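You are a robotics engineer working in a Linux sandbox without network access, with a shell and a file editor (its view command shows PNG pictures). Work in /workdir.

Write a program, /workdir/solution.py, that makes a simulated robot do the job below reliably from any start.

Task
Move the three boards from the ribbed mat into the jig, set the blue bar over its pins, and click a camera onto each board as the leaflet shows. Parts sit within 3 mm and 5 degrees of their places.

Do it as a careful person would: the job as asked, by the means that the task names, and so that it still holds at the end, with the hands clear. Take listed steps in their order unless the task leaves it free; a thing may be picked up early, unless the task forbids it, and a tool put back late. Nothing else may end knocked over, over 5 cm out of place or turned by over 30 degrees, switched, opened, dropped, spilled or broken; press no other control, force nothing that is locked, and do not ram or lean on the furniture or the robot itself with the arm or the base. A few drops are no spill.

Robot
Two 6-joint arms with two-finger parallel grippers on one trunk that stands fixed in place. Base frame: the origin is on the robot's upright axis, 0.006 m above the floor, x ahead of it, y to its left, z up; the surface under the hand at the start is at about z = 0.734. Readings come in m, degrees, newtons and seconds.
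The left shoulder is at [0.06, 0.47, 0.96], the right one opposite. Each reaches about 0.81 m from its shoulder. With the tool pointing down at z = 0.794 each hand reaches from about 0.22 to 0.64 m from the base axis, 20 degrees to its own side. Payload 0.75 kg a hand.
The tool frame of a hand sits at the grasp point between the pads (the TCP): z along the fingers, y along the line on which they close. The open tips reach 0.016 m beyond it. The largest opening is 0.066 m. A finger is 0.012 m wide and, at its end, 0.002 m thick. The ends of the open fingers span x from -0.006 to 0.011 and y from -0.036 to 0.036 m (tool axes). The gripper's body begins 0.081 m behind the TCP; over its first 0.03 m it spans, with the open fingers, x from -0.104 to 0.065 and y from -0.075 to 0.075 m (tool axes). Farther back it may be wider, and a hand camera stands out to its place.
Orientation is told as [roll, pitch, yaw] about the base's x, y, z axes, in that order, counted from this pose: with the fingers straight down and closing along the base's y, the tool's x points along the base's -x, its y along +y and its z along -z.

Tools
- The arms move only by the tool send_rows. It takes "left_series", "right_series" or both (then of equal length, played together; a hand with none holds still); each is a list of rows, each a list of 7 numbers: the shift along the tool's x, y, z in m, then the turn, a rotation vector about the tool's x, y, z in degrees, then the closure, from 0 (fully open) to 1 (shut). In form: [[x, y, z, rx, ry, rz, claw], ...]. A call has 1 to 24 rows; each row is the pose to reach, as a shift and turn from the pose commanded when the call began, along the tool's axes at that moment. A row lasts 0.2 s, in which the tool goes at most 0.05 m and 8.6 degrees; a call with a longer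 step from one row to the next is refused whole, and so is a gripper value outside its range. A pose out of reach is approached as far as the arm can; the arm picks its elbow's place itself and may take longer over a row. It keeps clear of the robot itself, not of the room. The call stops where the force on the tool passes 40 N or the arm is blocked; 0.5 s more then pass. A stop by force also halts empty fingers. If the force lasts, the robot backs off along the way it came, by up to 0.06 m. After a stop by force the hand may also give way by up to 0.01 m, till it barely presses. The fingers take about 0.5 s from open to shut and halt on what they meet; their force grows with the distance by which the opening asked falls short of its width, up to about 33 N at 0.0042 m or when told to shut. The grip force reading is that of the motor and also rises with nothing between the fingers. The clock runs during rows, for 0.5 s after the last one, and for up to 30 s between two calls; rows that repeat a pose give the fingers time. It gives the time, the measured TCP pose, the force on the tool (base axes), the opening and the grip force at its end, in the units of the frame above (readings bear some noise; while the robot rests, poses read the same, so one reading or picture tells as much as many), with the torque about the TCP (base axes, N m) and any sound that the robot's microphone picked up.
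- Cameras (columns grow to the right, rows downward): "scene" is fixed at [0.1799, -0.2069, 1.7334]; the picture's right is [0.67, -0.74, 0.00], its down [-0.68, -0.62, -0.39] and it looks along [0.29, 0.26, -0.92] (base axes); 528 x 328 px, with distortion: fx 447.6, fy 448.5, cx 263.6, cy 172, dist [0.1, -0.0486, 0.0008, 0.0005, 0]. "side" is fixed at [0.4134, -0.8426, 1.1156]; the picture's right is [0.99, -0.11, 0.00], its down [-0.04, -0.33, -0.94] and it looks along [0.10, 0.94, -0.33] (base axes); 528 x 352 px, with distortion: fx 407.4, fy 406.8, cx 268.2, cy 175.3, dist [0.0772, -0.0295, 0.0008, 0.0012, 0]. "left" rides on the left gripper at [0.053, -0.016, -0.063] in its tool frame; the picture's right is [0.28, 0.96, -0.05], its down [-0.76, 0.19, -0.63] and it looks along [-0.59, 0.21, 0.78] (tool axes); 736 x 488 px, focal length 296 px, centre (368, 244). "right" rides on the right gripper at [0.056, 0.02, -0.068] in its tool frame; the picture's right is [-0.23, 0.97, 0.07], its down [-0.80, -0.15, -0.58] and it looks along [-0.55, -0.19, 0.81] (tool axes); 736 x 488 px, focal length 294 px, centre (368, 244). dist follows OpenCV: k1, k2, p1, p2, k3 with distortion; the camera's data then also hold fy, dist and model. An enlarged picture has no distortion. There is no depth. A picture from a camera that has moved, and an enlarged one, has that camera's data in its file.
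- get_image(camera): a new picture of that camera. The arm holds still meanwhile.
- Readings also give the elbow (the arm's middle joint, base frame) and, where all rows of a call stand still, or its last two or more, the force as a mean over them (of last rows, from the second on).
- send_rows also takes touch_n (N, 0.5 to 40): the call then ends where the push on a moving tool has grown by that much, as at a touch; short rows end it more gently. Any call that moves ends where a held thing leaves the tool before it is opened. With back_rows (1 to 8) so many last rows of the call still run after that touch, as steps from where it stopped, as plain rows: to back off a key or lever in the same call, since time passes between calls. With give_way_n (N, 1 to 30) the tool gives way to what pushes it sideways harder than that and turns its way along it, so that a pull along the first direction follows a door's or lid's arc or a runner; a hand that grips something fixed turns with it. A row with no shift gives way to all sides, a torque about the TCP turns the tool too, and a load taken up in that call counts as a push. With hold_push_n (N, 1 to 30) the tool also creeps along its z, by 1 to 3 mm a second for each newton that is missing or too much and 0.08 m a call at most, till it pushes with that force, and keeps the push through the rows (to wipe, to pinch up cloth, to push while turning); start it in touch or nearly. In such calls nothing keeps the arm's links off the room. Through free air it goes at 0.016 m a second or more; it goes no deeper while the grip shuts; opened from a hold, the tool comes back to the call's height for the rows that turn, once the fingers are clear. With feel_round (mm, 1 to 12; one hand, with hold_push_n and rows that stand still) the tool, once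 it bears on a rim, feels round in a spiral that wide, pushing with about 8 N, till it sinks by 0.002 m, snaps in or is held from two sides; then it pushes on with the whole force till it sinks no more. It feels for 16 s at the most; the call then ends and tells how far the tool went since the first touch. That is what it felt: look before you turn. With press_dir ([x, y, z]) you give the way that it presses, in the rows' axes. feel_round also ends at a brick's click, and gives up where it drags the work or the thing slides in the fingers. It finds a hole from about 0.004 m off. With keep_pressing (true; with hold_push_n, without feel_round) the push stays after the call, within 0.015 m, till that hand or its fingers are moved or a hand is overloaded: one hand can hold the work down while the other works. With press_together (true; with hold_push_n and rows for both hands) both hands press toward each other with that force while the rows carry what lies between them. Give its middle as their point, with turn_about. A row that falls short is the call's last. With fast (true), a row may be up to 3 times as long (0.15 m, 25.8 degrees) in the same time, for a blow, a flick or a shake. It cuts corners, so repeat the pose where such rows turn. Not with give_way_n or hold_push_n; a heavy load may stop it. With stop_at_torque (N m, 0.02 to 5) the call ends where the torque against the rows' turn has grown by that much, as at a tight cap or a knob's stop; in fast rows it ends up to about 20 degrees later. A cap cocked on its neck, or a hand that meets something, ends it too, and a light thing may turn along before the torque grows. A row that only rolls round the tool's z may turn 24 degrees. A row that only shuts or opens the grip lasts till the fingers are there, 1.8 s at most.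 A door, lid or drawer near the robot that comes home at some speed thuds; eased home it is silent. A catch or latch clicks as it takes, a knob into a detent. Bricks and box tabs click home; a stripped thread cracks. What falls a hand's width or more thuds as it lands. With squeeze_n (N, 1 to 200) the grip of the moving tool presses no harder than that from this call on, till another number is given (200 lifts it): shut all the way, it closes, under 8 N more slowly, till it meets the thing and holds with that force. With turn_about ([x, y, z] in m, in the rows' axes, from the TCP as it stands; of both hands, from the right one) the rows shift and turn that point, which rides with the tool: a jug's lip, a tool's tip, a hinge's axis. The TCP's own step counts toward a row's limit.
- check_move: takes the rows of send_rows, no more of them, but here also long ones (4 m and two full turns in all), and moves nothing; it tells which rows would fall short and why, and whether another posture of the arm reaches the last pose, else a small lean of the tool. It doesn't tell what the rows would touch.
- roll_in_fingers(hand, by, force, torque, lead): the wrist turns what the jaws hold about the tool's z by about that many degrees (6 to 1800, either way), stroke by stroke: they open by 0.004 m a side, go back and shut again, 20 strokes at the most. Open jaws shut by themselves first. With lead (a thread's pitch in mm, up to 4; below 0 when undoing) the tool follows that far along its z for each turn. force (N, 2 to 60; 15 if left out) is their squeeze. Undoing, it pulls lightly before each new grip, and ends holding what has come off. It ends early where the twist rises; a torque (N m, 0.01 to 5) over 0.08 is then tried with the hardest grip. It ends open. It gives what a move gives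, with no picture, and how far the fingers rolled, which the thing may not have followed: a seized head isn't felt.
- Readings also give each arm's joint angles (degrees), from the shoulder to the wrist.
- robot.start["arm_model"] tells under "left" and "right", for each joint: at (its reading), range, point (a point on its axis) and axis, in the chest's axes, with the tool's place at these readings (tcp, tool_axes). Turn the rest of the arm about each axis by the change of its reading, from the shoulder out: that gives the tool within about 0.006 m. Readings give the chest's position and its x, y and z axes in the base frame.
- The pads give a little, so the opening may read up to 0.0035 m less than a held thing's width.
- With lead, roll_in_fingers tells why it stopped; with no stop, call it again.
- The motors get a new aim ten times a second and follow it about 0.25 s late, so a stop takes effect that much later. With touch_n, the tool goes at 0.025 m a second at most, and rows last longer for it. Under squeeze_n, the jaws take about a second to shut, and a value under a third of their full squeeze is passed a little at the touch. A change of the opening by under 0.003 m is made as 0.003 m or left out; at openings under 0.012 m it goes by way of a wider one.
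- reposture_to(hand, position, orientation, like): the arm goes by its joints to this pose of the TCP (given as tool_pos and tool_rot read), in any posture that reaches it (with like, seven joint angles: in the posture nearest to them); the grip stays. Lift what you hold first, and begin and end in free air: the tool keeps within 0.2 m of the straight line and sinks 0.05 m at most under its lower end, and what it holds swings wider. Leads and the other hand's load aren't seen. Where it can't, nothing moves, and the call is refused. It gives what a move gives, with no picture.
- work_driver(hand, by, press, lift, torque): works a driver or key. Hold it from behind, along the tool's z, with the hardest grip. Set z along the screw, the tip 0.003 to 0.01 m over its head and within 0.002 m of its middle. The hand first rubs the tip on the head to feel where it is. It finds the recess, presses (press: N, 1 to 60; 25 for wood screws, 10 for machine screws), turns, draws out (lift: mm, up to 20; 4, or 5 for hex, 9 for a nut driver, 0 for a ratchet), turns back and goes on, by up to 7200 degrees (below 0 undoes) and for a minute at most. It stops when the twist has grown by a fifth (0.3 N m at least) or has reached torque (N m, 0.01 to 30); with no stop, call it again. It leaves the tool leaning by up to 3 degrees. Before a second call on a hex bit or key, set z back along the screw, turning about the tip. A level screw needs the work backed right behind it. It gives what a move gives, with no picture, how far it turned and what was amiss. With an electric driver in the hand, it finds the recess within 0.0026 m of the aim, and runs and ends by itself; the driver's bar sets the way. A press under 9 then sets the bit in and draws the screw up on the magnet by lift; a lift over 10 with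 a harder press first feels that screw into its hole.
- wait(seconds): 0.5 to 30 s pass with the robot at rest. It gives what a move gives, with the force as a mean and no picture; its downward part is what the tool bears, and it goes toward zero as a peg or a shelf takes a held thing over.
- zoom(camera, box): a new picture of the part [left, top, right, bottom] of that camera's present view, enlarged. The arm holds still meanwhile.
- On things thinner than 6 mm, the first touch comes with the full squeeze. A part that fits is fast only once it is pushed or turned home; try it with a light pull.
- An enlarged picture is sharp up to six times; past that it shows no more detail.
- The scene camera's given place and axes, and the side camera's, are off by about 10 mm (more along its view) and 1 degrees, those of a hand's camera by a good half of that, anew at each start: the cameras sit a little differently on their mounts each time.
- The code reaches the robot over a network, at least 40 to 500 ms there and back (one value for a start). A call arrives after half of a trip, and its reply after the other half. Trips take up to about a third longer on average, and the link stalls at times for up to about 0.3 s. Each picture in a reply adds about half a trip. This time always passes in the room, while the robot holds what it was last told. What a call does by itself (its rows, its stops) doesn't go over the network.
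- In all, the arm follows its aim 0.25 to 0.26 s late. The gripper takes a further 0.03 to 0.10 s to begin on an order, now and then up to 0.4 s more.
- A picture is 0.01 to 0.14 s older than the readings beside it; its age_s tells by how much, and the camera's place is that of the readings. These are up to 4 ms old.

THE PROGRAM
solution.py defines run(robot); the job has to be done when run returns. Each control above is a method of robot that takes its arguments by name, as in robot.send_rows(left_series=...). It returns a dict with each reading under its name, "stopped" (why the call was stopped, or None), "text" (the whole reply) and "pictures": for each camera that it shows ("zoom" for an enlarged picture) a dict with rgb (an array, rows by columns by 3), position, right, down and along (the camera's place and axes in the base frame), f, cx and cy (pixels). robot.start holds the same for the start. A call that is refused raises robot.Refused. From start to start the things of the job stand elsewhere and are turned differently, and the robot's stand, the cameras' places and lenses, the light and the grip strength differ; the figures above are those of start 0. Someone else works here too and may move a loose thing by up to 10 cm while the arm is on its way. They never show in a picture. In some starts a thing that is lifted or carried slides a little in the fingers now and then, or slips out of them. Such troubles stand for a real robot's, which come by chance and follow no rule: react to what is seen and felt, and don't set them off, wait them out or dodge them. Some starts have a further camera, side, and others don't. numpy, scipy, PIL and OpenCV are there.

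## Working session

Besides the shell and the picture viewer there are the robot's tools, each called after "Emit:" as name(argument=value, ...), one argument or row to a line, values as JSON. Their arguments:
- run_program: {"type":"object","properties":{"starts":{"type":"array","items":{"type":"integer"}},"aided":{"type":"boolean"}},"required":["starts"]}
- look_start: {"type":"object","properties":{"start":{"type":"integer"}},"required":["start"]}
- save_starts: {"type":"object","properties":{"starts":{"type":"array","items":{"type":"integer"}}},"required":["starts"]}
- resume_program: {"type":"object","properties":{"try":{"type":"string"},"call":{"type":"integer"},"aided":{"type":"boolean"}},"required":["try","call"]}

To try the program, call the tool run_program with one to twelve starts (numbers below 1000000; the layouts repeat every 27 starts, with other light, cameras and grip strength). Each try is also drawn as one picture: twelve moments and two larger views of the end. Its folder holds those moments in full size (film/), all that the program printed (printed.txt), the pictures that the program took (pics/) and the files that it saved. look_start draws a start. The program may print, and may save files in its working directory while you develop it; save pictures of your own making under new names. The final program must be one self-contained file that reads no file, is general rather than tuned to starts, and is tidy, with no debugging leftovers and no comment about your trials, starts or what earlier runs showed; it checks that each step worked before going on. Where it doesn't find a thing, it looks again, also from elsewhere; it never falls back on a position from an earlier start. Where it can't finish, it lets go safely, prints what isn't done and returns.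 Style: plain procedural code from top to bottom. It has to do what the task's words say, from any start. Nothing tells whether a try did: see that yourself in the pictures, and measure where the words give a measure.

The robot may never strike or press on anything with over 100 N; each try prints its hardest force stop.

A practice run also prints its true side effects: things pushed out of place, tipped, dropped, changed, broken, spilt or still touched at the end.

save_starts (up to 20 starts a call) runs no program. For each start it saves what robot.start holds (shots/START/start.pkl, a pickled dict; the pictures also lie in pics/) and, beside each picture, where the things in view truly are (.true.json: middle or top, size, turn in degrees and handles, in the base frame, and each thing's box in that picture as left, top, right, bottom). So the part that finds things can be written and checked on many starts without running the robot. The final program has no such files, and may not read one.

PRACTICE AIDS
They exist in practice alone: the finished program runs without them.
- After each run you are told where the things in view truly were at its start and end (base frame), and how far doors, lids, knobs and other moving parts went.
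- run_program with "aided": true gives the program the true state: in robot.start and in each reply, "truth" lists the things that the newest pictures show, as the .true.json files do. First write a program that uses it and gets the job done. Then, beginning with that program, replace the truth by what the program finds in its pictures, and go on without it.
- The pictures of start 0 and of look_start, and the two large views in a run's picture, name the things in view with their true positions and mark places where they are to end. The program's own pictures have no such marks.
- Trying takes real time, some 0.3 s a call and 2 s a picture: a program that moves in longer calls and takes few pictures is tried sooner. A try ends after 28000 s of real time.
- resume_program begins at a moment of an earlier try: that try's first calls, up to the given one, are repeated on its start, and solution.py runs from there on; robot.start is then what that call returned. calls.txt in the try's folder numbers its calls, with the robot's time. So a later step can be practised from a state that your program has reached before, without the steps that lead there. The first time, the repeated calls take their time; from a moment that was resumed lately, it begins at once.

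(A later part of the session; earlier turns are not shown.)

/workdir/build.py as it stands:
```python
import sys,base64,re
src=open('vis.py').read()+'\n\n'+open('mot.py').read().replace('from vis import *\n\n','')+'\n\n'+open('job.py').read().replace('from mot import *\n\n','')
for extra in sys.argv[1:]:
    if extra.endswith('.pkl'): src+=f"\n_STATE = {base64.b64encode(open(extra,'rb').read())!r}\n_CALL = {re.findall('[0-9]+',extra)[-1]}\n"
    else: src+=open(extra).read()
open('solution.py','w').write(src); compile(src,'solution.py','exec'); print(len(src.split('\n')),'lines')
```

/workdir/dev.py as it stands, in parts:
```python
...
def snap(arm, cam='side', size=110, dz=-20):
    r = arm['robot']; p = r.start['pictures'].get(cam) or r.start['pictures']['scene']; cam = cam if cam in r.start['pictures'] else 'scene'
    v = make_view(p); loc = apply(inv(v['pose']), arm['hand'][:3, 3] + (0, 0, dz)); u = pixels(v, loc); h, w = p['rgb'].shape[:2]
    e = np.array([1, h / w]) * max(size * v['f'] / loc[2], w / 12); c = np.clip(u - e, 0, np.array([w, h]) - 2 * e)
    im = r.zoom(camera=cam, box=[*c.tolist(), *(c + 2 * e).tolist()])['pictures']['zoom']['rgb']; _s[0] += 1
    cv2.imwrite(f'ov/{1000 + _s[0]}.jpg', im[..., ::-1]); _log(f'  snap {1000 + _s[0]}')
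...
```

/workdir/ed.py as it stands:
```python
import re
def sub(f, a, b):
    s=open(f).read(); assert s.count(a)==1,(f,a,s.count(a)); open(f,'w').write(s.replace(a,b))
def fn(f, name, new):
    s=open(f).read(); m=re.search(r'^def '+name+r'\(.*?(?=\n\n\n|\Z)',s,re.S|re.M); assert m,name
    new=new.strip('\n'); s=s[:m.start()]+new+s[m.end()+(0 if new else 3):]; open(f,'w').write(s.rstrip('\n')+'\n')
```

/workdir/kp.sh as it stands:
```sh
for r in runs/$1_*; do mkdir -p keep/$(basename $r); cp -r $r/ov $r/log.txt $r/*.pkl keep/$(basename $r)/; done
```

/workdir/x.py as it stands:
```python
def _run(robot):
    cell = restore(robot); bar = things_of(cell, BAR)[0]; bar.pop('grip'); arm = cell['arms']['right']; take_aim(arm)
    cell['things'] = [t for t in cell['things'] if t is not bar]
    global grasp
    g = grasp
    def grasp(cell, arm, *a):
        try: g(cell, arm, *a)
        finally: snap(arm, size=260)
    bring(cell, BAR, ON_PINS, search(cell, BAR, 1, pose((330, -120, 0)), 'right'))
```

```bash
cd /workdir && cat mot.py
```

```text
from vis import *

# ---------------------------------------------------------------- the arms
# Hand poses are those of the middle of the finger tips, with the axes of the tool.

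TIP = pose((2.05, 0, 16))
DOWN = pose(turn=(0, 180, 0))
SHOULDERS = {"left": np.array([60, 470, 960]), "right": np.array([60, -470, 960])}
OTHER = {"left": "right", "right": "left"}
UPPER_ARM, FOREARM, WRIST = 305.8, 300.0, pose((0, 0, 199.7)) @ TIP
WIDEST = 66
CARRIER = np.array([(x, y, -depth) for x, depth, outer in ((-26, 53, 30), (8, 62, 30), (10, 85, 48), (-26, 100, 48)) for y in (5, outer)])
STIFFNESS = np.array([43, 265, 227, 78, 37, 10])


class Mishap(Exception):
    """A step did not work out."""


def wrist_of(side, hands):
    return (hands @ inv(WRIST))[..., :3, 3] - SHOULDERS[side]


def joints_for(side, hands):
    x, y, z = wrist_of(side, hands).T
    bend = np.arccos(np.clip((x * x + y * y + z * z - UPPER_ARM ** 2 - FOREARM ** 2) / (2 * UPPER_ARM * FOREARM), -1, 1))
    swing = np.arctan2(y, x)
    lift = np.arctan2(np.hypot(x, y), z) - np.arctan2(FOREARM * np.sin(bend), UPPER_ARM + FOREARM * np.cos(bend))
    forearm = Rotation.from_euler("ZY", np.c_[swing, lift + bend])
    return np.degrees(np.c_[swing, lift, bend, (forearm.inv() * Rotation.from_matrix(hands[:, :3, :3])).as_euler("ZYZ")])


def hand_at(side, q):
    return (pose(SHOULDERS[side], (0, 0, q[0])) @ pose(turn=(0, q[1], 0)) @ pose((0, 0, UPPER_ARM), (0, q[2], 0))
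            @ pose((0, 0, FOREARM), (0, 0, q[3])) @ pose(turn=(0, q[4], 0)) @ pose(turn=(0, 0, q[5])) @ WRIST)


def spare_reach(side, hands):
    """How far each hand pose is from the arm's limits, in about mm."""
    q = joints_for(side, hands)
    return np.min([598 - norm(wrist_of(side, hands), axis=1), 2 * (81 - q[:, 1]), 2 * (q[:, 4] - 12), 2 * (124 - q[:, 4]),
                   2 * (172 - abs(q[:, 5]))], axis=0)


def note(arm, reply):
    side = arm["side"]
    turn = Rotation.from_euler("xyz", reply[side + "_tool_rot"], degrees=True).as_rotvec(degrees=True)
    arm["hand"] = pose(1000 * np.array(reply[side + "_tool_pos"]), turn) @ DOWN @ TIP
    arm["width"] = 1000 * reply[side + "_width"]
    arm["reply"] = reply


def give(q):
    """How far the joints sag under the arm's weight, and how far friction holds them back."""
    out = UPPER_ARM * np.sin(np.radians(q[1])) + FOREARM * np.sin(np.radians(q[1] + q[2]))
    return np.array([0, out / 380, .5, 0, .1, 0]), np.array([.27, out / 640, .45, .03, .05, .15])


def joints_now(arm):
    return joints_for(arm["side"], arm["hand"][None])[0]


def call(arm, control, **arguments):
    try:
        return getattr(arm["robot"], control)(**arguments)
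    except arm["robot"].Refused as refusal:
        raise Mishap(f"the robot refused a call: {refusal}") from None


def take_aim(arm):
    """Gives the arm an absolute aim where it stands, from which later rows are counted."""
    position, orientation, angles = (list(arm["reply"][arm["side"] + name]) for name in ("_tool_pos", "_tool_rot", "_joint angles"))
    reply = call(arm, "reposture_to", hand=arm["side"], position=position, orientation=orientation, like=angles)
    arm["aim"], arm["trim"] = arm["hand"], np.zeros(6)
    note(arm, reply)


def send(arm, aims, **options):
    for first in range(0, len(aims), 24):
        steps = [TIP @ inv(arm["aim"]) @ aim @ inv(TIP) for aim in aims[first:first + 24]]
        rows = [[*(step[:3, 3] / 1000).tolist(), *turn_of(step).tolist(), arm["claw"]] for step in steps]
        note(arm, call(arm, "send_rows", **{arm["side"] + "_series": rows}, **options))
        arm["aim"] = aims[first:first + 24][-1]
        arm["heard"] += arm["reply"]["text"]
        if arm["reply"]["stopped"]:
            arm["aim"] = arm["hand"]
            raise Mishap(f"the {arm['side']} arm was stopped: {arm['reply']['stopped']}")


def drive(arm, angles, step, free=True):
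    """Leads the joints through the angles, aiming each ahead by its sag and its friction; in free air it learns the rest."""
    side, start = arm["side"], joints_now(arm)
    ways = np.clip(np.diff([start, *angles], axis=0) * len(angles) / 0.03, -1, 1)
    aims = [arm["aim"]]
    for q, way in zip(angles, ways):
        sag, friction = give(q)
        aims += between(aims[-1], hand_at(side, q + arm["trim"] - sag + friction * way), step)
    send(arm, aims[1:] + aims[-1:] * 3)
    if free:
        reached = joints_now(arm)
        lead = angles[-1] + friction * ways[-1] - reached
        moved = (reached - start) * ways[-1] > 0.12
        arm["trim"] += 0.3 * np.clip(lead - np.where(moved, friction * ways[-1], np.clip(lead, -friction, friction)), -1, 1)


def glide(arm, *goals):
    path = [hand for start, end in zip((arm["hand"], *goals), goals) for hand in between(start, end, 6)]
    drive(arm, joints_for(arm["side"], np.array(path)), 12)


def nudge(arm, goal, free=True):
    """A short exact move: the sticky swing and elbow joints rest, so the hand may tilt a little."""
    side, q, moving = arm["side"], joints_now(arm), [1, 3, 4, 5]
    start = q.copy()
    for _ in range(3):
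        hands = [hand_at(side, angles) for angles in (q, *(q + 0.1 * np.eye(6)[moving]))]
        misses = np.array([[*(goal - hand)[:3, 3], turn_of(goal @ inv(hand))[2]] for hand in hands])
        q[moving] += 0.1 * np.linalg.solve((misses[0] - misses[1:]).T, misses[0])
    if q[1] > start[1] - 0.1:
        q[1] = max(q[1], start[1] + 0.03)
    drive(arm, [q], 1, free)


def bear_down(arm, force):
    """Aims the soft joints so far past where they stand that the finger tips press straight down with the force."""
    q = joints_now(arm)
    heights = np.array([hand_at(arm["side"], angles)[2, 3] for angles in (q, *(q + np.eye(6)))])
    levers = (heights[0] - heights[1:]) / np.radians(1) / 1000
    drive(arm, [q + np.degrees(force * levers / STIFFNESS)], 4, free=False)


def rattle(arm, radius):
    """Circles and twists the hand a little as it bears down, so that what it holds slides off a chamfer."""
    position, upright = arm["aim"][:3, 3], pose(turn=turn_of(arm["aim"]))
    circles = [pose(position + radius * np.array([np.cos(angle), np.sin(angle), 0]), (0, 0, radius / 3 * np.sin(1.5 * angle))) @ upright
               for angle in np.arange(16) * np.pi / 4]
    send(arm, circles + [arm["aim"]] * 2)


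def between(start, end, step, spin=0):
    """Poses on the straight way to end; the turn about the vertical is made spin whole turns longer."""
    change = Rotation.from_matrix(end[:3, :3] @ start[:3, :3].T).as_quat(canonical=True)
    yaw = 2 * np.degrees(np.arctan2(change[2], change[3])) + 360 * spin
    tilt = turn_of(pose(turn=(0, 0, -yaw)) @ end @ inv(start))
    shift = end[:3, 3] - start[:3, 3]
    count = int(max(norm(shift) / step, np.hypot(yaw, norm(tilt)) / 6)) + 1
    upright = pose(turn=turn_of(start))
    return [pose(start[:3, 3] + k * shift, (0, 0, k * yaw)) @ pose(turn=k * tilt) @ upright
            for k in np.arange(1, count + 1) / count]


def open_to(arm, width):
    """Sets the opening that the fingers take during the next move."""
    arm["claw"] = float(np.clip(1 - width / WIDEST, 0, 1))


def set_opening(arm, width, **options):
    open_to(arm, width)
    send(arm, [arm["aim"]] * 3, **options)


def loosen(arm):
    """Opens the fingers by their least step, and has them stay as they then are."""
    narrow = arm["width"]
    for _ in range(4):
        if not 2 < arm["width"] - narrow < 4.3:
            open_to(arm, arm["width"] + (3.3 if arm["width"] - narrow < 3 else -3.3))
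            send(arm, [arm["aim"]])
    open_to(arm, arm["width"])


# ---------------------------------------------------------------- the hand cameras


def hide(view, points):
    """Leaves out the part of the view that a body with these corners covers."""
    outline = cv2.convexHull(np.int32(pixels(view, apply(inv(view["pose"]), points))))
    cv2.fillConvexPoly(view["open"], outline, 0)


def finger_corners(width, side, depths):
    return np.array([(x, side * (width / 2 + y), -d) for d in depths
                     for x in (5.3 + .2 * d, -5.3 - .353 * d) for y in (.096 * d - .3, 1.9 + .45 * d)])


def hide_fingers(view, arm):
    for side in (1, -1):
        hide(view, apply(arm["hand"], finger_corners(arm["width"], side, (-.3, 70))))
        hide(view, apply(arm["hand"], (CARRIER + (0, arm["width"] / 2, 0)) * (1, side, 1)))


def blank_view(arm):
    """The part of its view that the fingers leave to the hand's camera, without a picture."""
    view = {**arm["lens"], "pose": arm["hand"] @ arm["mount"], "open": arm["lens"]["open"].copy()}
    hide_fingers(view, arm)
    return view


def look(arm, points=None, fingers=False):
    """A picture of the hand's camera, enlarged to the points if there are any."""
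    camera, lens = arm["hand"] @ arm["mount"], arm["lens"]
    if points is None:
        picture = call(arm, "get_image", camera=arm["side"])["pictures"][arm["side"]]
    else:
        size = np.array(lens["open"].shape[::-1])
        at = np.clip(pixels(lens, apply(inv(camera), points)), 0, size)
        extent = size * np.clip((np.ptp(at, axis=0) / size).max(), 1 / 6, 1)
        corner = np.clip((at.min(0) + at.max(0) - extent) / 2, 0, size - extent)
        picture = call(arm, "zoom", camera=arm["side"], box=[*corner.tolist(), *(corner + extent).tolist()])["pictures"]["zoom"]
    view = {**make_view(picture), "pose": camera}
    if not fingers:
        hide_fingers(view, arm)
    return view


def calibrate(arm):
    """Finds the camera's true place on the hand from the outline of the fingers; tells whether they were made out."""
    given = arm["hand"] @ inv(TIP)
    shape, leeway = fingers_shape(arm["width"]), (6, 6, 8, .3, .3, .3)
    wide = look(arm, fingers=True)
    tool, _ = best_of(fit([(wide, shape)], given, (12, 10, 8, 6, 4, 3, 2, 1), leeway, given @ pose(shift))
                      for shift in product((-15, -5, 5, 15), repeat=3))
    close = look(arm, apply(tool, shape[shape[:, 2] > 0, :3]), fingers=True)
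    tool, share = fit([(wide, shape), (close, shape)], given, (1, .6, .4, .3), leeway, tool)
    if share > 0.6:
        arm["mount"] = inv(tool @ TIP) @ wide["pose"]
    return share > 0.6


def make_arm(robot, side):
    arm = {"robot": robot, "side": side, "claw": 0.0, "heard": "", "lens": make_view(robot.start["pictures"][side])}
    note(arm, robot.start)
    arm["mount"] = inv(arm["hand"]) @ arm["lens"]["pose"]
    return arm
```

```bash
cd /workdir && sed -n 272,428p job.py
```

```text
        raise Mishap(f"the {thing['kind']['name']} was not seen where it was expected")
    thing["place"] = place


def on_sample_card(view, place):
    ring = pixels(view, apply(inv(view["pose"]) @ place, disc(0, 0, -5, 39, YELLOW, 36)[None, :, :3]))
    return yellow(sample(view["rgb"], ring)).sum() >= 4


def discover(cell, arm, view, kind, guesses, count):
    """Adds the things of the kind that lie at the guesses, each checked in an enlarged picture, till that many are known."""
    shape, grain = kind["stages"][0]
    for guess in guesses:
        known = things_of(cell, kind)
        place, share = fit([(view, shape)], guess, grain * np.array([4, 3, 2, 1.4, 1]), (15, 15, 8, kind["sway"], 2, 10))
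        if len(known) < count and share > 0.6 and all(
                offset_between(thing["place"], place)[0] > max(kind["apart"], 45 * ("seat" in thing)) for thing in known):
            sightings = [(*sight(arm, posture, [place, place @ pose(turn=(0, 0, 180))], 5 * grain, 5), posture) for posture in postures(kind)]
            place, share, posture = max(sightings, key=lambda sighting: (sighting[1] - 0.6) * len(sighting[2]["stages"][-1][0]))
            if share > kind["proof"] and not on_sample_card(view, place) and all(offset_between(thing["place"], place)[0] > 15 for thing in known):
                cell["things"].append({"kind": posture, "place": place})


def overlook(cell, side, point, height):
    """Brings the hand to where its camera looks down on the point between the fingers."""
    arm = use(cell, side)
    x, y = point - SHOULDERS[side][:2]
    out = np.clip(np.hypot(x, y) - 0.25 * height, 260, 560 - 0.2 * height)
    open_to(arm, WIDEST)
    travel(cell, arm, pose((*SHOULDERS[side][:2], cell["bench"] + height), (0, 0, np.degrees(np.arctan2(y, x))))
           @ pose((out, arm["mount"][1, 3] * height / 120, 0)) @ DOWN)
    return arm


def survey(cell, wanted, points, reach, side=None):
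    """Looks round one point after another till the wanted number of each kind is known; tells whether it is."""
    for point in np.array(points):
        if all(len(things_of(cell, kind)) >= count for kind, count in wanted):
            break
        arm = overlook(cell, side or ("left" if point[1] > 0 else "right"), point, min(reach + 80, 280))
        centre = pose((*point, cell["bench"]))
        view = look(arm, apply(centre, corners_of((-reach - 15, reach + 15) * 2 + (0, 15))))
        for kind, count in wanted:
            for top, posture in product(kind["tops"] if "jig" in cell else kind["tops"][:1], postures(kind)):
                if len(things_of(cell, kind)) < count:
                    shape, grain = posture["stages"][0]
                    guesses = scan(view, shape, raised(centre, top), reach, 180, grain * (1 + (reach > 150) / 2), 2 * count)
                    discover(cell, arm, view, posture, guesses, count)
            if kind is BOARD and "jig" in cell:
                discover(cell, arm, view, kind, tumbled_boards(view, cell["bench"]), count)
    return all(len(things_of(cell, kind)) >= count for kind, count in wanted)


def search(cell, kind, count, place, side=None):
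    """Looks for that many further things of the kind at the place and all round it; gives those found."""
    known = len(things_of(cell, kind))
    points = [place[:2, 3] + 1.3 * kind["field"] * np.array(step) for step in sorted(product((0, -1, 1), repeat=2), key=norm)]
    survey(cell, [(kind, known + count)], points, kind["field"], side)
    return things_of(cell, kind)[known:]


# ---------------------------------------------------------------- handling


def plumb(arm, place, grip):
    """The hand's goal for that pose on a level place. The wrist's tilt is read some degrees wrong, so the way is turned back by as much."""
    askew = np.clip(np.degrees(np.cross(place[:3, 2], (0, 0, 1))), -6, 6)
    way = (place @ grip - arm["hand"])[:3, 3]
    return pose(apply(pose(turn=askew), way) - way) @ place @ grip


def close_in(arm, goal, play, height_play):
    """Nudges the hand till it stands at the goal; it isn't lifted for a trifle, as the shoulder jerks when it turns back."""
    sunk = 0
    for tries in range(10):
        nudge(arm, raised(goal, sunk))
        *aside, above = (arm["hand"] - goal)[:3, 3]
        if norm(aside) < play * 1.1 ** tries and abs(above) < height_play + tries / 4:
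            return
        if above > 8:
            break
        sunk = above if -height_play < above < 0 else 0
    raise Mishap("the hand did not get to its goal")


def touch(arm, goal):
    """Sets the hand down on what lies under it at the goal."""
    for _ in range(5):
        close_in(arm, raised(goal, 5), 1, 2.5)
        nudge(arm, raised(goal, -1.5), free=False)
        if offset_between(arm["hand"], goal)[0] < 1.6:
            return
    raise Mishap("the fingers did not land where they should")


def approach(cell, arm, thing, grip):
    """Brings the open hand to just above its grip on the thing, looking at the thing anew at each stop."""
    open_to(arm, WIDEST)
    travel(cell, arm, aloft(cell, thing["place"] @ backed_off(grip, 70)))
    locate(arm, thing, 32, 10)
    glide(arm, plumb(arm, thing["place"], backed_off(grip, 40)))
    locate(arm, thing, 8)
    open_to(arm, thing["kind"]["opening"])
    glide(arm, plumb(arm, thing["place"], raised(grip, 16)))
    locate(arm, thing, 4)
    close_in(arm, plumb(arm, thing["place"], raised(grip, 9)), 1.5, 3)
    locate(arm, thing, 2, 2)


def grasp(cell, arm, thing, grip):
    tilt = eased(cell, arm["side"], thing, thing["place"], grip[None])[1][0]
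    approach(cell, arm, thing, tilt @ grip)
    before = thing["place"]
    close_in(arm, plumb(arm, before, tilt @ grip), *thing["kind"]["grip_play"])
    locate(arm, thing, 3)
    if (inv(before) @ thing["place"])[2, 2] < 0.998:
        raise Mishap(f"a finger has tipped the {thing['kind']['name']}")
    set_opening(arm, 0, squeeze_n=thing["kind"]["squeeze"])
    thing.update(grip=inv(thing["place"]) @ arm["hand"], side=arm["side"])
    check_hold(arm, thing)


def holds(arm, thing):
    return abs(arm["width"] - thing["kind"]["width"] + 1) < 3.5


def squared(grip):
    """The grip once the fingers have centred the thing and turned it square to themselves."""
    held = inv(grip)
    return inv(pose(held[:3, 3] * (1, 0, 1), np.degrees(np.cross(held[:3, 1], (0, np.sign(held[1, 1]), 0)))) @ pose(turn=turn_of(held)))


def check_hold(arm, thing):
    """Measures how the thing has slid or turned between the fingers, unless they hide it."""
    if not holds(arm, thing):
        raise Mishap(f"the {thing['kind']['name']} is not in the fingers")
    for _ in range(2):
        guesses = [arm["hand"] @ pose(turn=(0, turn, 0)) @ inv(squared(thing["grip"])) for turn in sorted(range(-28, 29, 7), key=abs)]
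        thing["place"] = guesses[0]
        if count_shown(blank_view(arm), guesses[0], thing["kind"]["stages"][-1][0]) >= 45:
            locate(arm, thing, (5, 1.2), 2, guesses=guesses)
        thing["grip"] = inv(thing["place"]) @ arm["hand"]
        if offset_between(guesses[0], thing["place"])[1] < 5:
            break


def heft(arm, bar):
    """Lifts the bar a little; if it swings down in the fingers, it is laid back, to be taken nearer to its middle."""
    start, grip = arm["hand"], bar["grip"]
    glide(arm, raised(start, 30))
    check_hold(arm, bar)
    if offset_between(grip, bar["grip"])[1] > 4:
        glide(arm, start)
        let_go(arm, bar)
        bar["kind"] = FIRM_BAR
```

```bash
cd /workdir && python - <<'E'
from ed import *
sub('dev.py', "r = arm['robot']; p = r.start['pictures'].get(cam) or r.start['pictures']['scene']; cam = cam if cam in r.start['pictures'] else 'scene'",
"""r = arm['robot']
    try: p = r.get_image(camera=cam)['pictures'][cam]
    except Exception: cam = 'scene'; p = r.get_image(camera=cam)['pictures'][cam]""")
E
python build.py dev.py keep/058_start11/state224.pkl x.py
```

```text
1465 lines
```

Emit:
resume_program(
  try="058_start11",
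  call=231,
)

```text
start 11: the program ran to its end; ended at 1012 s after 265 calls; force stops 0; side effects: none; picture: runs/061_start11/film.png
truly, at the start (base frame, m): terminal board middle [0.495, 0.341, 0.766], turned 73.0 degrees; terminal board middle [0.471, 0.247, 0.766], turned 100.0 degrees; terminal board middle [0.466, 0.154, 0.766], turned -87.0 degrees; hold-down bar middle [0.342, -0.108, 0.755], turned 53.0 degrees; scanner camera module middle [0.429, -0.277, 0.764], turned -118.0 degrees; scanner camera module middle [0.422, -0.324, 0.764], turned -114.0 degrees; scanner camera module middle [0.483, -0.285, 0.764], turned -98.0 degrees; scanner camera module middle [0.476, -0.334, 0.764], turned -108.0 degrees; module rest middle [0.453, -0.305, 0.754], turned -95.0 degrees; second receipt printer middle [0.376, 0.232, 0.77], turned to -12.9 degrees (shut 0.0, open 40.0); third receipt printer middle [0.561, 0.158, 0.778], turned to -0.0 degrees (shut 0.0, open 40.0); ribbed foam mat middle [0.503, 0.242, 0.753], turned -99.0 degrees; first receipt printer middle [0.403, 0.37, 0.77], turned to -12.9 degrees (shut 0.0, open 40.0)
truly, at the end (base frame, m): terminal board middle [0.534, 0.033, 0.77], turned -95.0 degrees; terminal board middle [0.528, -0.059, 0.77], turned -94.0 degrees; terminal board middle [0.521, -0.15, 0.77], turned -94.0 degrees; hold-down bar middle [0.479, -0.056, 0.78], turned -94.0 degrees; scanner camera module middle [0.429, -0.277, 0.764], turned -118.0 degrees; scanner camera module middle [0.422, -0.324, 0.764], turned -114.0 degrees; scanner camera module middle [0.483, -0.285, 0.764], turned -98.0 degrees; scanner camera module middle [0.476, -0.334, 0.764], turned -108.0 degrees; second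 receipt printer middle [0.621, -0.066, 0.782], turned to -0.0 degrees (shut 0.0, open 40.0); third receipt printer middle [0.614, -0.161, 0.782], turned to -0.0 degrees (shut 0.0, open 40.0); first receipt printer middle [0.628, 0.026, 0.782], turned to -0.0 degrees (shut 0.0, open 40.0); module rest middle [0.453, -0.305, 0.754], turned -95.0 degrees; camera leaflet middle [0.785, -0.089, 0.879], turned -97.0 degrees; ribbed foam mat middle [0.503, 0.242, 0.753], turned -99.0 degrees; carton of aerial films middle [0.769, -0.425, 0.829], turned -129.0 degrees; carton of coin cells middle [0.771, -0.422, 0.774], turned -124.0 degrees
truly, parts that move: second receipt printer turns from 0 (shut) to 40 (open) degrees: -12.9 at the start, -12.9 to -0 on the way, -0 at the end; third receipt printer turns from 0 (shut) to 40 (open) degrees: -0 at the start, -0 to -0 on the way, -0 at the end; first receipt printer turns from 0 (shut) to 40 (open) degrees: -12.9 at the start, -12.9 to -0 on the way, -0 at the end
c232 the bar is out of reach
c252 the bar is not in the fingers
c262 the bar is out of reach
c368 the bar is not seen on its seat
real 346 cpu 47
```

```bash
cd /workdir && sh kp.sh 061; cat runs/061_start11/log.txt | cut -c1-190 | grep -v nudge | head -150
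```

```text
  #1 c230 bar discover r10 q0.75 d[ -21.5   16.4 -104.8] [  -1.3    0.  -179.9]
  #2 c231 bar12 discover r10 q0.69 d[ 9.3  0.1 -1. ] [ 3.4 -0.9 -0.2]
  #3 c232 bar16 discover r10 q0.23 d[ 4.9 -4.9 17.1] [ -6.3  -0.4 179.2]
== state 232 bar cpu 3
plan bar [ 327.2 -112.2  658.2] cost 130562009.3 right lean 0 normal 
Trying again, as the bar is out of reach
  #4 c237 bar discover r10 q0.35 d[ 0.  -1.9 -0. ] [  0.    0.  179.9]
  #5 c238 bar12 discover r10 q0.68 d[-3.9  0.7 -4.1] [ 3.2 -0.8 -0.2]
  #6 c239 bar16 discover r10 q0.24 d[-9.7 -5.7 20.1] [ -5.5  -0.4 179.2]
plan bar [ 295.  -130.4  758.7] cost 0.2 right lean 10 flip 
  #7 c241 bar12 approach r32 q0.59 d[5.9 9.  1. ] [ 0.   0.2 -1.2]
  #8 c243 bar12 approach r8 q0.54 d[-8.1  4.   0.2] [-0.   0.1 -0.3]
  #9 c245 bar12 approach r4 q0.53 d[-0.1  1.2  0.3] [ 0.   0.2 -0. ]
  #10 c247 bar12 approach r2 q0.51 d[0.3 0.2 0.1] [ 0.1 -0.1 -0.1]
  #11 c249 bar12 grasp r3 q0.52 d[0.3 0.5 0.1] [ 0.1 -0.   0. ]
  snap 1001
Trying again, as the bar is not in the fingers
    out c255 moved [ 1.5  1.2 31.1] w36.3
  #12 c260 bar discover r10 q0.75 d[ -35.9   18.8 -105.4] [ -3.5   0.  179.5]
  #13 c261 bar12 discover r10 q0.63 d[-0.4  0.4 -2.3] [3.  0.6 0.1]
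  #14 c262 bar16 discover r10 q0.28 d[14.6 -7.  26. ] [ 0.2 -1.4 -0.3]
plan bar [ 327.7 -117.3  657.1] cost 133195261.0 right lean -0 flip 
Trying again, as the bar is out of reach
  #15 c267 bar discover r10 q0.35 d[ 0.  -1.9 -0. ] [-0. -0. -0.]
  #16 c268 bar12 discover r10 q0.62 d[-0.   0.4 -2.3] [ 2.8 -0.  -0. ]
  #17 c269 bar16 discover r10 q0.26 d[ 9.3 -5.9 21.5] [ -5.3  -0.5 179.3]
  #18 c272 bar discover r10 q0.09 d[-10.   -0.7   0. ] [ 0.   0.1 -1.6]
  #19 c273 bar12 discover r10 q0.65 d[-17.3  -0.   -0.3] [   1.7   -0.4 -179.8]
  #20 c274 bar16 discover r10 q0.07 d[-10.4   3.3  -0.1] [-0.  -0.2  0. ]
plan bar [ 268.  -167.   769.5] cost 0.3 right lean -10 normal 
  #21 c276 bar12 approach r32 q0.98 d[ 19.2 -12.4  -6.2] [ 0.4  1.1 -1.3]
  #22 c278 bar12 approach r8 q0.97 d[ 3.4 -1.2  1.8] [ 0.2 -0.2 -0.3]
  #23 c280 bar12 approach r4 q0.95 d[ 0.7 -1.3  0.3] [ 0.3  0.1 -0.1]
  #24 c282 bar12 approach r2 q0.95 d[ 0.2 -0.5  0.1] [ 0.2  0.  -0. ]
  #25 c284 bar12 grasp r3 q0.93 d[ 0.2 -0.4  0. ] [ 0.1 -0.1 -0. ]
  #26 c286 bar12 check_hold r(5, 1.2) q0.85 d[-0.  -0.2 -0.2] [ 0.1  0.8 -0.2]
  snap 1002
  #27 c291 bar12 check_hold r(5, 1.2) q0.73 d[0.4 0.4 1.2] [-0.1 -0.  -0.2]
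  #28 c294 bar approach r32 q0.90 d[-11.6  17.2 -16. ] [ 0.  -0.7  5.6]
  #29 c296 bar approach r8 q0.91 d[-0.9 -0.3 -1.7] [-0.  -0.7 -0.4]
  #30 c298 bar approach r4 q0.90 d[-0.1 -0.6 -0.1] [-0.  -0.3 -0.1]
  #31 c301 bar approach r2 q0.91 d[ 0.1 -0.1 -0.1] [ 0.  -0.1  0.1]
  #32 c304 bar grasp r3 q0.89 d[ 0.3 -0.1 -0. ] [-0.  -0.2 -0.1]
  #33 c306 bar check_hold r(5, 1.2) q0.90 d[ 0.  -0.5  0.2] [-0.  -0.1 -1. ]
  snap 1003
plan bar [385.5  14.6 887.4] cost 9.5 left lean -1 flip ('spot', [350.0, 50.0, 758.0], 105)
    out c319 moved [ 0.4 -1.  31.4] w36.4
plan bar [347.9  51.4 764.7] cost 0.5 right lean 10 flip 
  #34 c323 bar approach r32 q0.90 d[-9.4  3.2  4.9] [ 0.1  1.2 -5.7]
  #35 c325 bar approach r8 q0.90 d[-1.8 -3.6 -2.3] [ 0.   0.1 -0.5]
  #36 c327 bar approach r4 q0.85 d[ 0.6 -2.3 -0.5] [-0.  -0.1 -0.1]
  #37 c329 bar approach r2 q0.85 d[ 0.2 -0.5 -0. ] [ 0.  -0.1  0.1]
  #38 c331 bar grasp r3 q0.85 d[ 0.4 -1.  -0.3] [ 0.  -0.1 -0.1]
  #39 c333 bar check_hold r(5, 1.2) q0.88 d[ 1.2 -0.7 -0.2] [-0. -0. -0.]
  snap 1004
== state 335 set_in cpu 22
  #40 c338 bar check_hold r(5, 1.2) q0.93 d[ 0.6 -0.4 -0.9] [-0.  -0.4 -0.1]
  #41 c339 jig bring_over r32 q0.73 d[-5.6 -2.6 -3.2] [-0.1  0.7  0.6]
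bring_over bar [-4.  35.6 72.2] [-0.7 -0.4 -1.2]
  #42 c342 bar check_hold r(5, 1.2) q0.88 d[-0.6 -0.3 -0.3] [-0.  -0.  -0.1]
  #43 c343 jig bring_over r14 q0.72 d[1.6 2.8 2.9] [ 0.2 -0.1  0.2]
bring_over bar [-3.4 -0.1 49.9] [ 0.1  0.4 -0.3]
  #44 c345 bar check_hold r(5, 1.2) q0.87 d[ 0.  -0.2 -0.1] [-0.   0.3 -0. ]
  #45 c346 jig bring_over r8 q0.74 d[ 1.1 -0.8  0.1] [-0.  -0.1 -0.1]
bring_over bar [ 0.   3.  36.6] [0.5 0.7 0.5]
tilt [0. 0. 0.] gripforce 32.8 corner [-53.1   0.2 -10.4]
  #46 c348 bar check_hold r(5, 1.2) q0.90 d[-0.  -0.2 -0. ] [0.  0.2 0.1]
  #47 c349 jig hover r2 q0.73 d[ 0.2  0.  -0.2] [ 0.   0.1 -0. ]
hover bar [-0.2  1.  30.1] [0.4 1.2 0.2]
  #48 c351 bar check_hold r(5, 1.2) q0.92 d[ 1.2 -0.2 -0. ] [0.  0.  0.1]
  #49 c352 jig hover r2 q0.75 d[ 0.2 -0.1  0.3] [-0.1 -0.1 -0. ]
hover bar [ 1.4  0.1 27.4] [ 0.3  1.1 -0.1]
    press c355 5 moved [0.7 0.5 0. ] F[0.3, -0.1, 9.2] q[57.2 54.7] w15.4
    rattle c356 2.0 moved [-0.1 -0.1 -0.1]
  #50 c357 bar check_hold r(5, 1.2) q0.93 d[-1.2 -0.3 -0.2] [ 0.   0.3 -0.4]
  #51 c358 jig press_home r3 q0.73 d[ 0.5 -0.3 -0.1] [-0.1  0.  -0.1]
press_home bar [ 5.9 -6.2 23.9] [-0.9 -0.  -0.7]
    press c359 5 moved [-0.1  0.   0.1] F[-1.4, -0.7, 5.7] q[57. 55.] w15.4
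    rattle c360 4.0 moved [-1.3 -3.8 -7.5]
  #52 c361 bar check_hold r(5, 1.2) q0.94 d[-0.3 -0.7 -5.2] [-0.   6.8 -0.5]
  #53 c362 bar check_hold r(5, 1.2) q0.89 d[-0.6 -0.7  0.2] [-0.  -0.2 -0.5]
  #54 c363 jig press_home r3 q0.72 d[0.6 0.  0.1] [-0.  0. -0.]
press_home bar [ 0.9 -6.1 11.2] [-0.3  6.9 -1.5]
    out c366 moved [ 1.6  1.3 33.7] w36.4
  #55 c368 bar on_seat r16 q0.34 d[-3.3  8.7 10.3] [0.  0.4 0.5]
Trying again, as the bar is not seen on its seat
  #56 c374 bar discover r10 q0.43 d[ 2.1 -3.5  3.6] [  -1.7    0.  -179.4]
  #57 c375 bar12 discover r10 q0.67 d[ 1.1 -1.8  4.4] [-1.6  0.1  0.1]
  #58 c376 bar16 discover r10 q0.32 d[  3.2 -18.6  10.5] [ 0.2 -3.2 -1.4]
plan bar [487.2 -77.2 783.3] cost 0.3 right lean -10 normal 
  #59 c379 bar12 approach r32 q0.86 d[-2.3 15.  10.9] [-0.5  1.6 -1.6]
  #60 c381 bar12 approach r8 q0.87 d[-0.7  2.   2.5] [-0.8  0.3 -0.2]
  #61 c383 bar12 approach r4 q0.79 d[ 0.3  1.9 -0.3] [-0.2 -0.9  0. ]
  #62 c385 bar12 approach r2 q0.76 d[ 0.3  0.4 -0.1] [ 0.4 -1.   0.2]
  #63 c387 bar12 grasp r3 q0.75 d[ 0.8  1.  -0.2] [-0.   0.4 -0.1]
  #64 c389 bar12 check_hold r(5, 1.2) q0.81 d[-0.4  0.4 -1.4] [ 0.1 -0.2  0.2]
  snap 1005
  #65 c395 bar12 check_hold r(5, 1.2) q0.82 d[0.2 1.8 4.1] [ 0.4  7.2 -2.4]
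  #66 c396 bar12 check_hold r(5, 1.2) q0.81 d[ 0.2  1.5 -0.9] [ 0.4  0.1 -2.4]
  #67 c399 bar approach r32 q0.90 d[ -5.6  21.3 -17.7] [-0.  -1.9  0. ]
  #68 c401 bar approach r8 q0.90 d[-0.6  0.1 -1.5] [-0.  -1.2 -0.6]
  #69 c403 bar approach r4 q0.89 d[-0.2 -0.7 -0.1] [-0.  -0.5 -0. ]
  #70 c406 bar approach r2 q0.88 d[-0.1 -0.1  0.1] [-0.  -0.3  0. ]
  #71 c408 bar grasp r3 q0.89 d[-0.2 -0.2 -0.1] [-0.  -0.1  0. ]
  #72 c410 bar check_hold r(5, 1.2) q0.87 d[-0.6  0.5 -0.3] [ 0.  -0.1  0.4]
  snap 1006
plan bar [384.   16.8 889.6] cost 9.5 left lean -1 flip ('spot', [350.0, 50.0, 758.0], 105)
    out c423 moved [ 0.6 -1.5 30. ] w36.4
plan bar [348.2  51.9 765.9] cost 0.5 right lean 10 flip 
  #73 c427 bar approach r32 q0.91 d[-10.4   2.6   4.3] [ 0.1  1.5 -6.6]
  #74 c429 bar approach r8 q0.90 d[-2.  -3.9 -2.5] [-0.   0.  -0.5]
  #75 c431 bar approach r4 q0.85 d[ 0.8 -2.2 -0.5] [-0.  0. -0.]
  #76 c433 bar approach r2 q0.89 d[-0.4 -0.4 -0. ] [ 0. -0.  0.]
  #77 c435 bar grasp r3 q0.86 d[ 0.7 -1.  -0.2] [ 0.  -0.1 -0.1]
  #78 c437 bar check_hold r(5, 1.2) q0.88 d[-0.6 -0.7 -0.4] [-0.  -0.2 -0. ]
  snap 1007
== state 439 set_in cpu 37
  #79 c442 bar check_hold r(5, 1.2) q0.92 d[ 0.  -0.4 -0.9] [-0.  -0.3 -0. ]
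  #80 c443 jig bring_over r32 q0.73 d[-4.1 -1.4 -3.1] [0.  0.2 0. ]
bring_over bar [-6.6 35.8 72.7] [-0.2 -0.1 -0.2]
  #81 c446 bar check_hold r(5, 1.2) q0.87 d[-2.4 -0.4 -0.2] [-0.  -0.1 -0.1]
  #82 c447 jig bring_over r14 q0.73 d[1.1 2.2 2.8] [ 0.2 -0.1  0.1]
bring_over bar [-5.9 -0.5 50.5] [-0.   0.4 -0.5]
  #83 c449 bar check_hold r(5, 1.2) q0.88 d[ 1.2 -0.3 -0.1] [ 0.   0.1 -0.1]
  #84 c450 jig bring_over r8 q0.73 d[ 1.  -0.4 -0.2] [ 0.  -0.1 -0. ]
bring_over bar [ 1.4  2.  38.7] [0.  0.3 0.2]
tilt [0. 0. 0.] gripforce 33.1 corner [-49.2   0.2 -10.3]
  #85 c452 bar check_hold r(5, 1.2) q0.92 d[ 0.6 -0.3 -0. ] [-0.  -0.1 -0.1]
  #86 c453 jig hover r2 q0.74 d[ 0.6 -0.5 -0. ] [-0.1  0.  -0.1]
hover bar [ 1.9  0.9 30.8] [-0.1  0.3  0.2]
  #87 c456 bar check_hold r(5, 1.2) q0.93 d[-1.8 -0.3  0. ] [ 0.   0.1 -0. ]
  #88 c457 jig hover r2 q0.73 d[ 0.2  0.1 -0. ] [-0.   0.1 -0. ]
hover bar [-1.8 -0.5 26.6] [-0.1  1.2 -0. ]
    press c460 5 moved [-0.1  0.1  0. ] F[-2.7, -1.5, 9.2] q[57.3 54.5] w15.4
    rattle c461 2.0 moved [-0.2 -0.1  0. ]
  #89 c462 bar check_hold r(5, 1.2) q0.95 d[ 1.2 -0.5 -0.7] [ 0.   0.4 -0.6]
  #90 c463 jig press_home r3 q0.75 d[0.3 0.2 0.1] [-0.  0.  0.]
press_home bar [ 6.3 -6.4 24.5] [-0.9 -0.8 -0.7]
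    press c464 5 moved [0. 0. 0.] F[-0.5, -0.5, 8.4] q[57.3 54.7] w15.4
    rattle c465 4.0 moved [-0.3 -0.6 -0.1]
  #91 c466 bar check_hold r(5, 1.2) q0.95 d[ 0.  -0.4 -0.3] [ 0.   0.3 -0.5]
  #92 c467 jig press_home r3 q0.75 d[0.1 0.1 0.1] [0. 0. 0.]
press_home bar [ 5.7 -6.1 24. ] [-0.9 -0.5 -0.8]
  #93 c472 bar check_hold r(5, 1.2) q0.90 d[-0.6 -0.3  0. ] [ 0.   0.3 -0.3]
  #94 c473 jig hover r2 q0.72 d[-0.7  0.4  0.1] [-0.  -0.1  0.1]
hover bar [ 1.7 -3.1 30.2] [0.5 1.6 0.2]
  #95 c476 bar check_hold r(5, 1.2) q0.93 d[ 0.6 -0.2 -0.2] [ 0.   0.  -0.3]
  #96 c477 jig hover r2 q0.74 d[-0.  -0.2 -0.1] [-0.1  0.1  0.1]
hover bar [ 3.9 -0.1 26.8] [ 1.4  1.2 -0.2]
    press c480 6 moved [ 0.1 -0.4 -1.5] F[1.1, 0.2, 4.5] q[60.4 53. ] w15.3
```

View /workdir/runs/061_start11/film.png

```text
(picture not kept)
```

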